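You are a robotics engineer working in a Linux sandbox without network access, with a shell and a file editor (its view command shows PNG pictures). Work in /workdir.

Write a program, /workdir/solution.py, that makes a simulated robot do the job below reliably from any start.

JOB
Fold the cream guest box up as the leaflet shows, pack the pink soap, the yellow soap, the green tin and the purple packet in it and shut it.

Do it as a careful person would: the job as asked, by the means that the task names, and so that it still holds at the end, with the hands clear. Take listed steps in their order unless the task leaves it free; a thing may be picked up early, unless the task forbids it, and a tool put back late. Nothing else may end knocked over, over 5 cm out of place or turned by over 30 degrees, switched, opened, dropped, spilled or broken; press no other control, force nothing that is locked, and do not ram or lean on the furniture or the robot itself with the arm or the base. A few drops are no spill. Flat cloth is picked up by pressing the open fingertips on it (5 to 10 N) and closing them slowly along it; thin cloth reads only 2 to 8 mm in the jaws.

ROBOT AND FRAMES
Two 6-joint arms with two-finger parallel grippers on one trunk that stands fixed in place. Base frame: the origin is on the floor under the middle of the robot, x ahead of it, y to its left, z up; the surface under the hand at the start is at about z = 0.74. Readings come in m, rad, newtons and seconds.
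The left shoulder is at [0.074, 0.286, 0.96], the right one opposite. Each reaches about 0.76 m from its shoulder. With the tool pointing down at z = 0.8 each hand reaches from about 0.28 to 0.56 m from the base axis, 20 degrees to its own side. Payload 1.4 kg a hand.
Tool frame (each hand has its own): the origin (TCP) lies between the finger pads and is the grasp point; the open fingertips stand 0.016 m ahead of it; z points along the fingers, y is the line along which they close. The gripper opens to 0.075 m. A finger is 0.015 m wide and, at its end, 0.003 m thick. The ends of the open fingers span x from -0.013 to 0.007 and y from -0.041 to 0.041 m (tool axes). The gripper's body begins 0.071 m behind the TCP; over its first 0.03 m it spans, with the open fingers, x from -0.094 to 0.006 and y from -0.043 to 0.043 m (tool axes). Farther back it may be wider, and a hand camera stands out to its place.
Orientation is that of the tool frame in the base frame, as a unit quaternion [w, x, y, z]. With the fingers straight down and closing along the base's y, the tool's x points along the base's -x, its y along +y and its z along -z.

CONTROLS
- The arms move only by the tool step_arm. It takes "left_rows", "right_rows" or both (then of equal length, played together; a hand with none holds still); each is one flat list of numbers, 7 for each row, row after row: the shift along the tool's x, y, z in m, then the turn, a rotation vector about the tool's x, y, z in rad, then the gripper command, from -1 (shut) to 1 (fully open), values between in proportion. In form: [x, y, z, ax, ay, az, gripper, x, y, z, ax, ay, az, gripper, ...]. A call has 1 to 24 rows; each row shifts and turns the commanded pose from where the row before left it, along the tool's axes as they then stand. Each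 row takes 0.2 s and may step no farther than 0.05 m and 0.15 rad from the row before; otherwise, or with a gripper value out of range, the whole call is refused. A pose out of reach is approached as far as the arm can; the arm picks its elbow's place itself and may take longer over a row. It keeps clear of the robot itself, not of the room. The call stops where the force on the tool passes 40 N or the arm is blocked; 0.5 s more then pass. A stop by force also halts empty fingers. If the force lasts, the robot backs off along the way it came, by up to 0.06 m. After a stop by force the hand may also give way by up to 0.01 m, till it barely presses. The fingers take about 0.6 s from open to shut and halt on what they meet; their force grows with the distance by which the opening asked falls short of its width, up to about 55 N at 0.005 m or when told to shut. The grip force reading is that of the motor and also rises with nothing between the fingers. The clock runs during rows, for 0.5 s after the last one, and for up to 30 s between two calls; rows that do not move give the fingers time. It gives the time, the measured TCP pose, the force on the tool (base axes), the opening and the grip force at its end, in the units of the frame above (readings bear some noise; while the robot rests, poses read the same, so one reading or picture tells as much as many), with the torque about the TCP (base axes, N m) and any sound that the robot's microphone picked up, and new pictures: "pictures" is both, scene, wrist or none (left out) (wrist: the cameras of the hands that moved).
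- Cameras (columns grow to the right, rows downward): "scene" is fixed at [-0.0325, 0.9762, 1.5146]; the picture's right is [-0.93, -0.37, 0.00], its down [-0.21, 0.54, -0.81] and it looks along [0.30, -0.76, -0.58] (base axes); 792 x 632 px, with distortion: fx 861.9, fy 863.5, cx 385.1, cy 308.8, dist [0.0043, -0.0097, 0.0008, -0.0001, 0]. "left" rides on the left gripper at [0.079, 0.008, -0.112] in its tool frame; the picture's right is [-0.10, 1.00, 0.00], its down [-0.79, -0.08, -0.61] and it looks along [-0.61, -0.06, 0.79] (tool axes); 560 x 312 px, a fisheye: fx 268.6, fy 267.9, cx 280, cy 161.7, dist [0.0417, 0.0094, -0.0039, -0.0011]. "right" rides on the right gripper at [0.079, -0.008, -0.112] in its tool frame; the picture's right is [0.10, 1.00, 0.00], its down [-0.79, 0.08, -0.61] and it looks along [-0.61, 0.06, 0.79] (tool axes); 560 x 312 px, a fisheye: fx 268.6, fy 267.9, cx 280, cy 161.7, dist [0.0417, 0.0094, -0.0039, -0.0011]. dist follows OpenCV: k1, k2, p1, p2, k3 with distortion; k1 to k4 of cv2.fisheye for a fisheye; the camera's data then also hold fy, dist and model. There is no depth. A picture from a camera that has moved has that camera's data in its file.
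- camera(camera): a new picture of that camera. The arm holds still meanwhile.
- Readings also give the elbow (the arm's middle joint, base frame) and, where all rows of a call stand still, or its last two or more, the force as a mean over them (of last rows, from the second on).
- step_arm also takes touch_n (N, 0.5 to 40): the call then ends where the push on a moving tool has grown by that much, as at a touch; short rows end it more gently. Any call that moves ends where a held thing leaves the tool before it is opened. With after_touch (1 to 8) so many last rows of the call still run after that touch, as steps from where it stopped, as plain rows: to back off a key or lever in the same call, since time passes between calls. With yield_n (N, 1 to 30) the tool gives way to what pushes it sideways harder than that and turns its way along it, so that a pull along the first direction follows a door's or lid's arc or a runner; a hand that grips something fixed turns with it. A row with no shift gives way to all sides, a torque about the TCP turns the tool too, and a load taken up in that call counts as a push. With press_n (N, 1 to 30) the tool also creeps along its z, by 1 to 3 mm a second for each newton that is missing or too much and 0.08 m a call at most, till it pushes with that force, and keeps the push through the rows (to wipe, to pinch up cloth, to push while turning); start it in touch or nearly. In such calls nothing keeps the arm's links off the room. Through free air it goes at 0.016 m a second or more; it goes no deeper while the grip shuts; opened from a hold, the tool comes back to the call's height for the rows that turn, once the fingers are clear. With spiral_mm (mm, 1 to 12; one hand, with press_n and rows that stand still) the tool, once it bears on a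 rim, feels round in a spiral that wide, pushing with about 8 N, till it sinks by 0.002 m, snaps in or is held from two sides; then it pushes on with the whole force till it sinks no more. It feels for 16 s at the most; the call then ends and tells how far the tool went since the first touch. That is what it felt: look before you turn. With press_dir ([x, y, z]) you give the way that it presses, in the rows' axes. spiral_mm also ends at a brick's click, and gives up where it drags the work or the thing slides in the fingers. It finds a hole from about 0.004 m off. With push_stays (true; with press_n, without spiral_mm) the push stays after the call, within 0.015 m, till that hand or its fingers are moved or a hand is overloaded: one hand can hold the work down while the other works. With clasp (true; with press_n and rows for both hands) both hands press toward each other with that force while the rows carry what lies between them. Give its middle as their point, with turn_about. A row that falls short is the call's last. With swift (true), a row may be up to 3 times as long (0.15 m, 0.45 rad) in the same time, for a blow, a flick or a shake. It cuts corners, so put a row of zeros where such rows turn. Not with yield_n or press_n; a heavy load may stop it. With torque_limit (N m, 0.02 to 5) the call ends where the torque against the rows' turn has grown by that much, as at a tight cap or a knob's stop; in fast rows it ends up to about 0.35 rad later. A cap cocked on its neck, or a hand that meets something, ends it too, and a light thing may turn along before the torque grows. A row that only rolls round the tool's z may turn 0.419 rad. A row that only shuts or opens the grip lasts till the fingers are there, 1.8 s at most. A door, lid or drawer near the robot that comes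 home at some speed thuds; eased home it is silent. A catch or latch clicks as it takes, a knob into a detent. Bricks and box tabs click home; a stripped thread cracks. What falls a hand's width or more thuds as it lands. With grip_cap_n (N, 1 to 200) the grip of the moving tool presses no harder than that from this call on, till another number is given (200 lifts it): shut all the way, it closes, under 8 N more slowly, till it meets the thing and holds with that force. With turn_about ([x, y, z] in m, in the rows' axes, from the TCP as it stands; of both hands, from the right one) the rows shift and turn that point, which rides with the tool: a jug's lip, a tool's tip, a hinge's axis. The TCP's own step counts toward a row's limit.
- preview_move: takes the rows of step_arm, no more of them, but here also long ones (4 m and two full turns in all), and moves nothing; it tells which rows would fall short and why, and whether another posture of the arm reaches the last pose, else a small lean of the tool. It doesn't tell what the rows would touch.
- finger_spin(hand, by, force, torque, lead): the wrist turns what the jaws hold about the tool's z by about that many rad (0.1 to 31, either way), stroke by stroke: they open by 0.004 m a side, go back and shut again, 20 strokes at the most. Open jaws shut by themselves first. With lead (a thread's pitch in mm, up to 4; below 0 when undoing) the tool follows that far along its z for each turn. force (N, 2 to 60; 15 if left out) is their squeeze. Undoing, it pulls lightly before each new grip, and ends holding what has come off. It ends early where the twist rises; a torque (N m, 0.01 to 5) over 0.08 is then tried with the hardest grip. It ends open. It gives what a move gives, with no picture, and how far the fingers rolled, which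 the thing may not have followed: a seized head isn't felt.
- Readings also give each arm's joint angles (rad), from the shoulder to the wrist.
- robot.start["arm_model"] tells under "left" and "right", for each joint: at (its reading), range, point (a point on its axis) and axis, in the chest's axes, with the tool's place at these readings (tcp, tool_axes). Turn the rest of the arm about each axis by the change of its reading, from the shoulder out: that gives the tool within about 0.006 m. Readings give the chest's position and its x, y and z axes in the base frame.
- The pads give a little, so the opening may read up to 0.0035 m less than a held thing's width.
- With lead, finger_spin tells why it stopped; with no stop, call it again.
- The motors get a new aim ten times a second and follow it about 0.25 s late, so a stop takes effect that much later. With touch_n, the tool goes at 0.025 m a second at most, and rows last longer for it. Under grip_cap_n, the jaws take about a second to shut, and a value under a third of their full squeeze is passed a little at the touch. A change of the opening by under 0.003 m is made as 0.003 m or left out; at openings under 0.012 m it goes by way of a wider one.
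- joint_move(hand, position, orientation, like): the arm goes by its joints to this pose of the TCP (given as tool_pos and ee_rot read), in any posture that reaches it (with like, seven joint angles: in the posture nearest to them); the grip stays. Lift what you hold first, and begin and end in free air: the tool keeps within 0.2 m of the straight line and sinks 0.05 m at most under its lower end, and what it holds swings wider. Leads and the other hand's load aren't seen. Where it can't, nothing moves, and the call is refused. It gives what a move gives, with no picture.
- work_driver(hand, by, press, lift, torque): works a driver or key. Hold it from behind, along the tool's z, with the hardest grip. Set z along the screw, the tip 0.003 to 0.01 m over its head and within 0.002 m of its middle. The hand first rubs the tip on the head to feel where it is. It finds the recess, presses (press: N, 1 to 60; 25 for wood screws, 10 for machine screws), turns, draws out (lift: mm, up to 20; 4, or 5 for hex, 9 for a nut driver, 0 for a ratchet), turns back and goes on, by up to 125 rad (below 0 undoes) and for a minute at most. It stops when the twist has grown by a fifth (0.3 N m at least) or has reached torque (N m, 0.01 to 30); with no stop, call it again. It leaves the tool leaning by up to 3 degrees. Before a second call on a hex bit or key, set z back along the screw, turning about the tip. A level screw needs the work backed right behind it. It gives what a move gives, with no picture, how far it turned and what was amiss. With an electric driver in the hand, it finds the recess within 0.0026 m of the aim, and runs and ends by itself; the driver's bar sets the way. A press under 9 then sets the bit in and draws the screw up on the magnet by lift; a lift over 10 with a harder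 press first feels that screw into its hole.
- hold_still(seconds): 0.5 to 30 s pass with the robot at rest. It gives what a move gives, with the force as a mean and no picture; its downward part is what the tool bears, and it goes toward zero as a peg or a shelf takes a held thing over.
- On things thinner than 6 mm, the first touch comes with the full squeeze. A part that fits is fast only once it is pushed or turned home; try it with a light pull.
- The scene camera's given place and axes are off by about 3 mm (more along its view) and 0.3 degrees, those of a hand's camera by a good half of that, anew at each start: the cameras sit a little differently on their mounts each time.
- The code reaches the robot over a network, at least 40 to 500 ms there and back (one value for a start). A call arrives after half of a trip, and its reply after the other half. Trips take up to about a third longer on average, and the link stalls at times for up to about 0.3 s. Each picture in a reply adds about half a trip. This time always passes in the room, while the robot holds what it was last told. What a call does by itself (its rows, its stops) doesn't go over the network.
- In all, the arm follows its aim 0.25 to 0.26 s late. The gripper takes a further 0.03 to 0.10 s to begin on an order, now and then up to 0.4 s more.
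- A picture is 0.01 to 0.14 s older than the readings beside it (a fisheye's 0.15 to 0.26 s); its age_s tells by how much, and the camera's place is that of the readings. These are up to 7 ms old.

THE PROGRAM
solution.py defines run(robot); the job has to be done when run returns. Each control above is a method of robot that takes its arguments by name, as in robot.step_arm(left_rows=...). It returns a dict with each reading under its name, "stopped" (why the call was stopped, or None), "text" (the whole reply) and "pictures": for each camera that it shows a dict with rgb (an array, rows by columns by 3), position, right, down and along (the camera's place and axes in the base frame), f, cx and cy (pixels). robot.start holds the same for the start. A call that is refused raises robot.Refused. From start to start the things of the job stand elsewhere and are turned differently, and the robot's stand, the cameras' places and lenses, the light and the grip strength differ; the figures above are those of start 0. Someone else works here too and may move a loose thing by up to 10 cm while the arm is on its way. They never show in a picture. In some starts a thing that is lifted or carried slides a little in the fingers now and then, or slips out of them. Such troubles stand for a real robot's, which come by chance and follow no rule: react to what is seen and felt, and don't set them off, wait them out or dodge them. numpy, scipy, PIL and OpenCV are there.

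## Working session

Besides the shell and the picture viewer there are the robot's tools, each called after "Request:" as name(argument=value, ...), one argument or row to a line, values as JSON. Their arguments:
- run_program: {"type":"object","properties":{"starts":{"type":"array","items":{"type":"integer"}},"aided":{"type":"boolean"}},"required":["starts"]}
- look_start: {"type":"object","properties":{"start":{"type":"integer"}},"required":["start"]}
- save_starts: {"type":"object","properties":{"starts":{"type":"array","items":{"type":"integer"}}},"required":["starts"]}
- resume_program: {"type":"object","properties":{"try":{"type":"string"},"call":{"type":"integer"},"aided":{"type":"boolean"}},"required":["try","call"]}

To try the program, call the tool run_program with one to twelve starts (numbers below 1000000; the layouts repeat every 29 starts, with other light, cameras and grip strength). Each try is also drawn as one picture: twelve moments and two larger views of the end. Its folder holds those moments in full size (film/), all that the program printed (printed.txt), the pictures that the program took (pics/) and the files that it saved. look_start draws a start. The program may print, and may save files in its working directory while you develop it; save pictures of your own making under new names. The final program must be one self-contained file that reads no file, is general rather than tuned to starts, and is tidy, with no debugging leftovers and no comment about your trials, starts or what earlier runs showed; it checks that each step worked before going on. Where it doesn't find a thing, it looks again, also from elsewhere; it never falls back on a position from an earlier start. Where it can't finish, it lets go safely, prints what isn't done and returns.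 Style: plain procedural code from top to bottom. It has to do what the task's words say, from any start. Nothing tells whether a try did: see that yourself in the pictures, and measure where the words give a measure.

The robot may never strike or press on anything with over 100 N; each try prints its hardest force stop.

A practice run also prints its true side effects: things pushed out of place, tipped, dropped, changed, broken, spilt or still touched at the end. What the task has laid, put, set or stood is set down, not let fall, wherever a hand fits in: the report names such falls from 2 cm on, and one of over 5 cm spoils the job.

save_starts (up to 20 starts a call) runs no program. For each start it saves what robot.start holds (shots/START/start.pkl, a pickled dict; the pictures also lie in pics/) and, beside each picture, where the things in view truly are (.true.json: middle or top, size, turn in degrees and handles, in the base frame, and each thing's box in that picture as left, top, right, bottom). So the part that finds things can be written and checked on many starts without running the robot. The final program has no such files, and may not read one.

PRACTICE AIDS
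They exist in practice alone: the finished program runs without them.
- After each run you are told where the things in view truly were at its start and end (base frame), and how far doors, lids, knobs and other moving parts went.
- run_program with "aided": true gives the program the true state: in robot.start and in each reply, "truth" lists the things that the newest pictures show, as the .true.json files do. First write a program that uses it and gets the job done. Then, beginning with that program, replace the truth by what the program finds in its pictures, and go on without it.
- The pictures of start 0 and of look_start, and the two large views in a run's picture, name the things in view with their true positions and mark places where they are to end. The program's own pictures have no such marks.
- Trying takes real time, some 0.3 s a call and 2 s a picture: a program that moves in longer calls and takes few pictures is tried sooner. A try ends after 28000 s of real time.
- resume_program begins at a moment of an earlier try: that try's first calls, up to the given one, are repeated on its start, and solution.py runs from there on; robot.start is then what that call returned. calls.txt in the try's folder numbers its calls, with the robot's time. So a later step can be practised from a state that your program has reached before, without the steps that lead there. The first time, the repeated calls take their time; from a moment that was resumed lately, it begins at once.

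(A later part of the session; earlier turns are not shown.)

```bash
cd /workdir && wc -l src/*.py && ls dev && ls runs | tail -8
```

```text
  149 src/10_arms.py
  268 src/20_move.py
  150 src/30_see.py
  263 src/40_box.py
  115 src/50_cal.py
  217 src/60_flaps.py
  176 src/65_place.py
  286 src/70_fold.py
  169 src/80_pack.py
   87 src/85_shut.py
   30 src/90_run.py
 1910 total
ana.py
ana2.py
ana3.py
ana4.py
base.py
chk.py
dry.py
dry2.py
dry_pack.py
e1.py
e2.py
e3.py
e4.py
e5.py
e6.py
e7.py
e8.py
ed.py
ev.py
fitcal.py
hook.py
kin.py
lg.sh
lib.py
load.py
mk.sh
mont.py
prim.py
reach.py
sf.py
sl.py
srch.py
sv.py
vis0.py
x1.py
x2.py
x3.py
060_start31
061_start31
062_start29
062_start31
062_start39
062_start46
062_start48
063_start29
```

```bash
cd /workdir && cat dev/mk.sh dev/lg.sh && cat dev/hook.py && cat src/90_run.py
```

```text
cd /workdir; cat src/*.py dev/hook.py ${1:+dev/$1.py} > solution.py
# lg.sh NNN [lines] [width] [all]: without 4th argument the lines of single moves are left out
for d in runs/$1*; do echo $d; if [ -z "$4" ]; then grep -v '^[0-9]* \. ' $d/log.txt; else cat $d/log.txt; fi | cut -c1-${3:-130} | tail -n ${2:-30}; done


# ======================= practice hooks (not part of the final program) =======================
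import pickle, sys, time, os, traceback
np.set_printoptions(precision=1, suppress=True, linewidth=200)
D = dict(T={}, old={}, gauge=None, n=0, fresh=set())
SHORT = {'left side': 'LS', 'right side': 'RS', 'left front ear': 'lfe', 'right front ear': 'rfe', 'left back ear': 'lbe', 'right back ear': 'rbe', 'front wall': 'FW', 'wall top': 'WT', 'inner wall': 'IW', 'back wall': 'BW', 'lid': 'LID', 'left lid wing': 'lw', 'right lid wing': 'rw', 'lid flap': 'fl'}
def log(*a):
    with open('log.txt', 'a') as f: f.write(' '.join(map(str, (f"{job.reading['time_s']:.0f}",) + a)) + '\n')
def print(*a): log('PRINT', *a)
def note(r):
    for t in r.get('truth', []): n = t['name'].replace('cream guest box ', ''); D['T'][n] = t; D['fresh'].add(n)
def fmt(v, n=0): return ','.join(f'{x:.{n}f}' for x in v)
def true_pose():
    b = D['T'].get('cream guest box')
    if not b: return None
    t = np.r_[np.array(b['centre'][:2]) * 1e3, b['yaw']]
    if D['gauge'] is None: return t
    e0, t0 = D['gauge']; return np.r_[from_box(into_box([t[0], t[1], 0], t0), e0)[:2], t[2] - t0[2] + e0[2]]
def pose_err():
    t = true_pose()
    return np.zeros(3) if t is None else np.r_[into_box([t[0], t[1], 0], box.pose)[:2], wrapped(t[2] - box.pose[2])]
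def changed():
    out = []
    for k, v in SHORT.items():
        if k in D['T'] and abs(D['T'][k]['now'] - D['old'].get(k, 0)) > 1.4: D['old'][k] = D['T'][k]['now']; out.append(f"{v}={D['old'][k]:.0f}")
    return ' '.join(out)
class Spy:
    def __init__(s, r): s.r = r; s.start = r.start; s.Refused = getattr(r, 'Refused', KeyError); s.calls = 0; note(r.start)
    def __getattr__(s, name):
        def call(**k):
            r = getattr(s.r, name)(**k); note(r); s.calls += 1
            if name == 'step_arm':
                extra = [l.replace('out of reach, approached as far as the arm can', 'OOR')[:160] for l in r['text'].split('\n') if l and not l.startswith(('time_s', 'left_', 'right_', 'chest', 'stops so')) and 'joints allow' not in l]
                if extra: log('   !!', extra)
            return r
        return call
_move_together = move_together
def move_together(paths, **k):
    _move_together(paths, **k)
    f = sys._getframe(1)
    if f.f_code.co_name == 'move': f = f.f_back
    if f.f_code.co_name in ('travel', 'rise'): return
    e = pose_err(); r = job.reading
    log('.', f.f_code.co_name[:9], *[f"{h[0]}:{fmt(measured_tip(h), 1)} F{fmt(np.array(r[h + '_wrist_force']) @ rot_z(box.pose[2]))} g{read_gap(h):.1f}/{r[h + '_gripper_force']:.0f}" for h in paths], 'box' + fmt(e) if abs(e).max() > 2 else '', changed())
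_take_view = take_view; VIEWS = []
def take_view(c):
    v = _take_view(c); VIEWS.append({k: x for k, x in v.items() if k != 'edges'}); del VIEWS[:-4]; return v
_fit_box = fit_box
def fit_box(*a):
    r = _fit_box(*a); D['q'] = D.get('q', '') + f'{r.found:.0f}/{r.share:.2f}/{min(r.lead, 99):.0f} '; return r
_look = look
def look(hand, *choices):
    loose = [k for s in choices for k in s[0]]
    before = box.pose.copy(), dict(box.folds); D['fresh'] = set(); D['q'] = ''
    try: _look(hand, *choices)
    finally:
        D['n'] += 1; T = {k: D['T'][k]['now'] for k in SHORT if k in D['fresh']}
        pickle.dump(dict(views=VIEWS[-3:], before=before, loose=choices, after=(box.pose, box.folds), true=(true_pose(), T), known={k: D['T'][k]['now'] for k in SHORT if k in D['T']}), open(f"look{D['n']:02d}.pkl", 'wb'))
        log(f"LOOK{D['n']}", fmt(box.pose), 'e' + fmt(pose_err(), 1), D['q'], *[f"{SHORT[k]}={box.folds[k]:.0f}" + (f"({T[k]:.0f})" if k in T else '') for k in SHORT if k in loose or k in T and abs(T[k] - box.folds[k]) > 5])
_fit_arm = fit_arm
def fit_arm(h, s):
    r = _fit_arm(h, s); D['cal' + h] = f"{h[0]} n{len(s)} res{r:.2f}"; return r
_calibrate = calibrate
def calibrate(n):
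    _calibrate(n); D['gauge'] = None; t = true_pose()
    if t is not None: D['gauge'] = box.pose.copy(), t
    log('CAL', D.get('calleft'), D.get('calright'), *[fmt(arms[h].errors[11:14], 1) for h in HANDS])
_survey_table = survey_table
def survey_table():
    _survey_table(); pickle.dump((VIEWS, box.pose, room.clearance), open('survey.pkl', 'wb')); log('SURVEY', room.near_edge, room.far_side.min())
_choose_first_side = choose_first_side
def choose_first_side():
    r = _choose_first_side(); log('PLAN', fmt(box.pose), '->', fmt(r[0]), r[1].name, r[1].heading, 'work', fmt(room.work_place)); return r
_find_in_view = find_in_view
def find_in_view(v, name):
    r = _find_in_view(v, name); t = D['T'].get(name); D['m'] = D.get('m', 0) + 1; e = ''
    if t and r and D['gauge']: e = 'e' + fmt(from_box(into_box(np.array(t['centre']) * 1e3 - TABLE, D['gauge'][1]), D['gauge'][0]) - r[0] * [1, 1, 0]) + f" yaw{r[1]}({t['yaw']:.0f}) tilt{t.get('tilt')}"
    pickle.dump(({k: x for k, x in v.items() if k != 'edges'}, name, r, t), open(f"find{D['m']:02d}.pkl", 'wb'))
    log(f"FIND{D['m']}", name[:4], r and fmt(into_box(r[0], box.pose)[:2]), e); return r
def mark(name):
    pickle.dump((arms, box, room, D, {k: v for k, v in vars(job).items() if k not in ('robot', 'reading')}), open(f'state_{name}.pkl', 'wb')); log('MARK', name, 'call', job.robot.calls)
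def restore(folder, name):
    a, b, r, d, j = pickle.load(open(f'/workdir/runs/{folder}/state_{name}.pkl', 'rb'))
    for h in HANDS: vars(arms[h]).update(vars(a[h]))
    vars(box).update(vars(b)); vars(room).update(vars(r)); D.update(d); vars(job).update(j)
    job.robot.calls = int([l for l in open(f'/workdir/runs/{folder}/log.txt') if f'MARK {name} ' in l][0].split()[-1])
def _marked(f):
    def g(*a): mark(f.__name__); return f(*a)
    return g
for _n in ('fold_sides_and_ears', 'fold_front', 'fold_lid', 'pack_things', 'shut_lid'):
    if _n in globals(): globals()[_n] = _marked(globals()[_n])
def prepare(robot):
    if robot.start.get('time_s', 1) == 0 and 'arm_model' in robot.start: return set_up(robot)
    job.robot, job.reading = robot, robot.start
    if 'left_tool_pos' not in robot.start: job.reading = robot.hold_still(seconds=.5)
_run = globals().get('run')
def run(robot):
    robot = Spy(robot)
    try:
        if "main" in globals() and robot.start.get('time_s', 1) != 0: prepare(robot); main()
        else: _run(robot)
    except Exception: log('ERR', repr(sys.exc_info()[1]), [(f.name, f.lineno) for f in traceback.extract_tb(sys.exc_info()[2])][::-1])
    log('END cpu', round(time.process_time()), changed())


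# ---------------------------------------------------------------------------------- the job

def clear_hands():
    for hand in HANDS:
        try:
            if arms[hand].push.any() or aimed_tip(hand)[0][2] < 50:
                let_go(hand)
            rise(hand, 170)
            step_aside(hand)
        except (InterruptedError, job.robot.Refused) as reason:
            print(f'the {hand} hand could not be taken aside: {reason}')


def run(robot):
    set_up(robot)
    to_do = ['folding the box', 'packing it', 'shutting it']
    try:
        fold_sides_and_ears(place_blank())
        fold_front()
        fold_lid()
        to_do.pop(0)
        pack_things()
        to_do.pop(0)
        shut_lid()
        print('the box is folded, packed and shut')
    except (RuntimeError, InterruptedError, robot.Refused) as reason:
        print(f'not done: {", ".join(to_do)} ({reason})')
    clear_hands()
```

```bash
cd /workdir && sh dev/mk.sh && python3 -c "import ast;ast.parse(open('solution.py').read())" && echo ok
```

```text
ok
```

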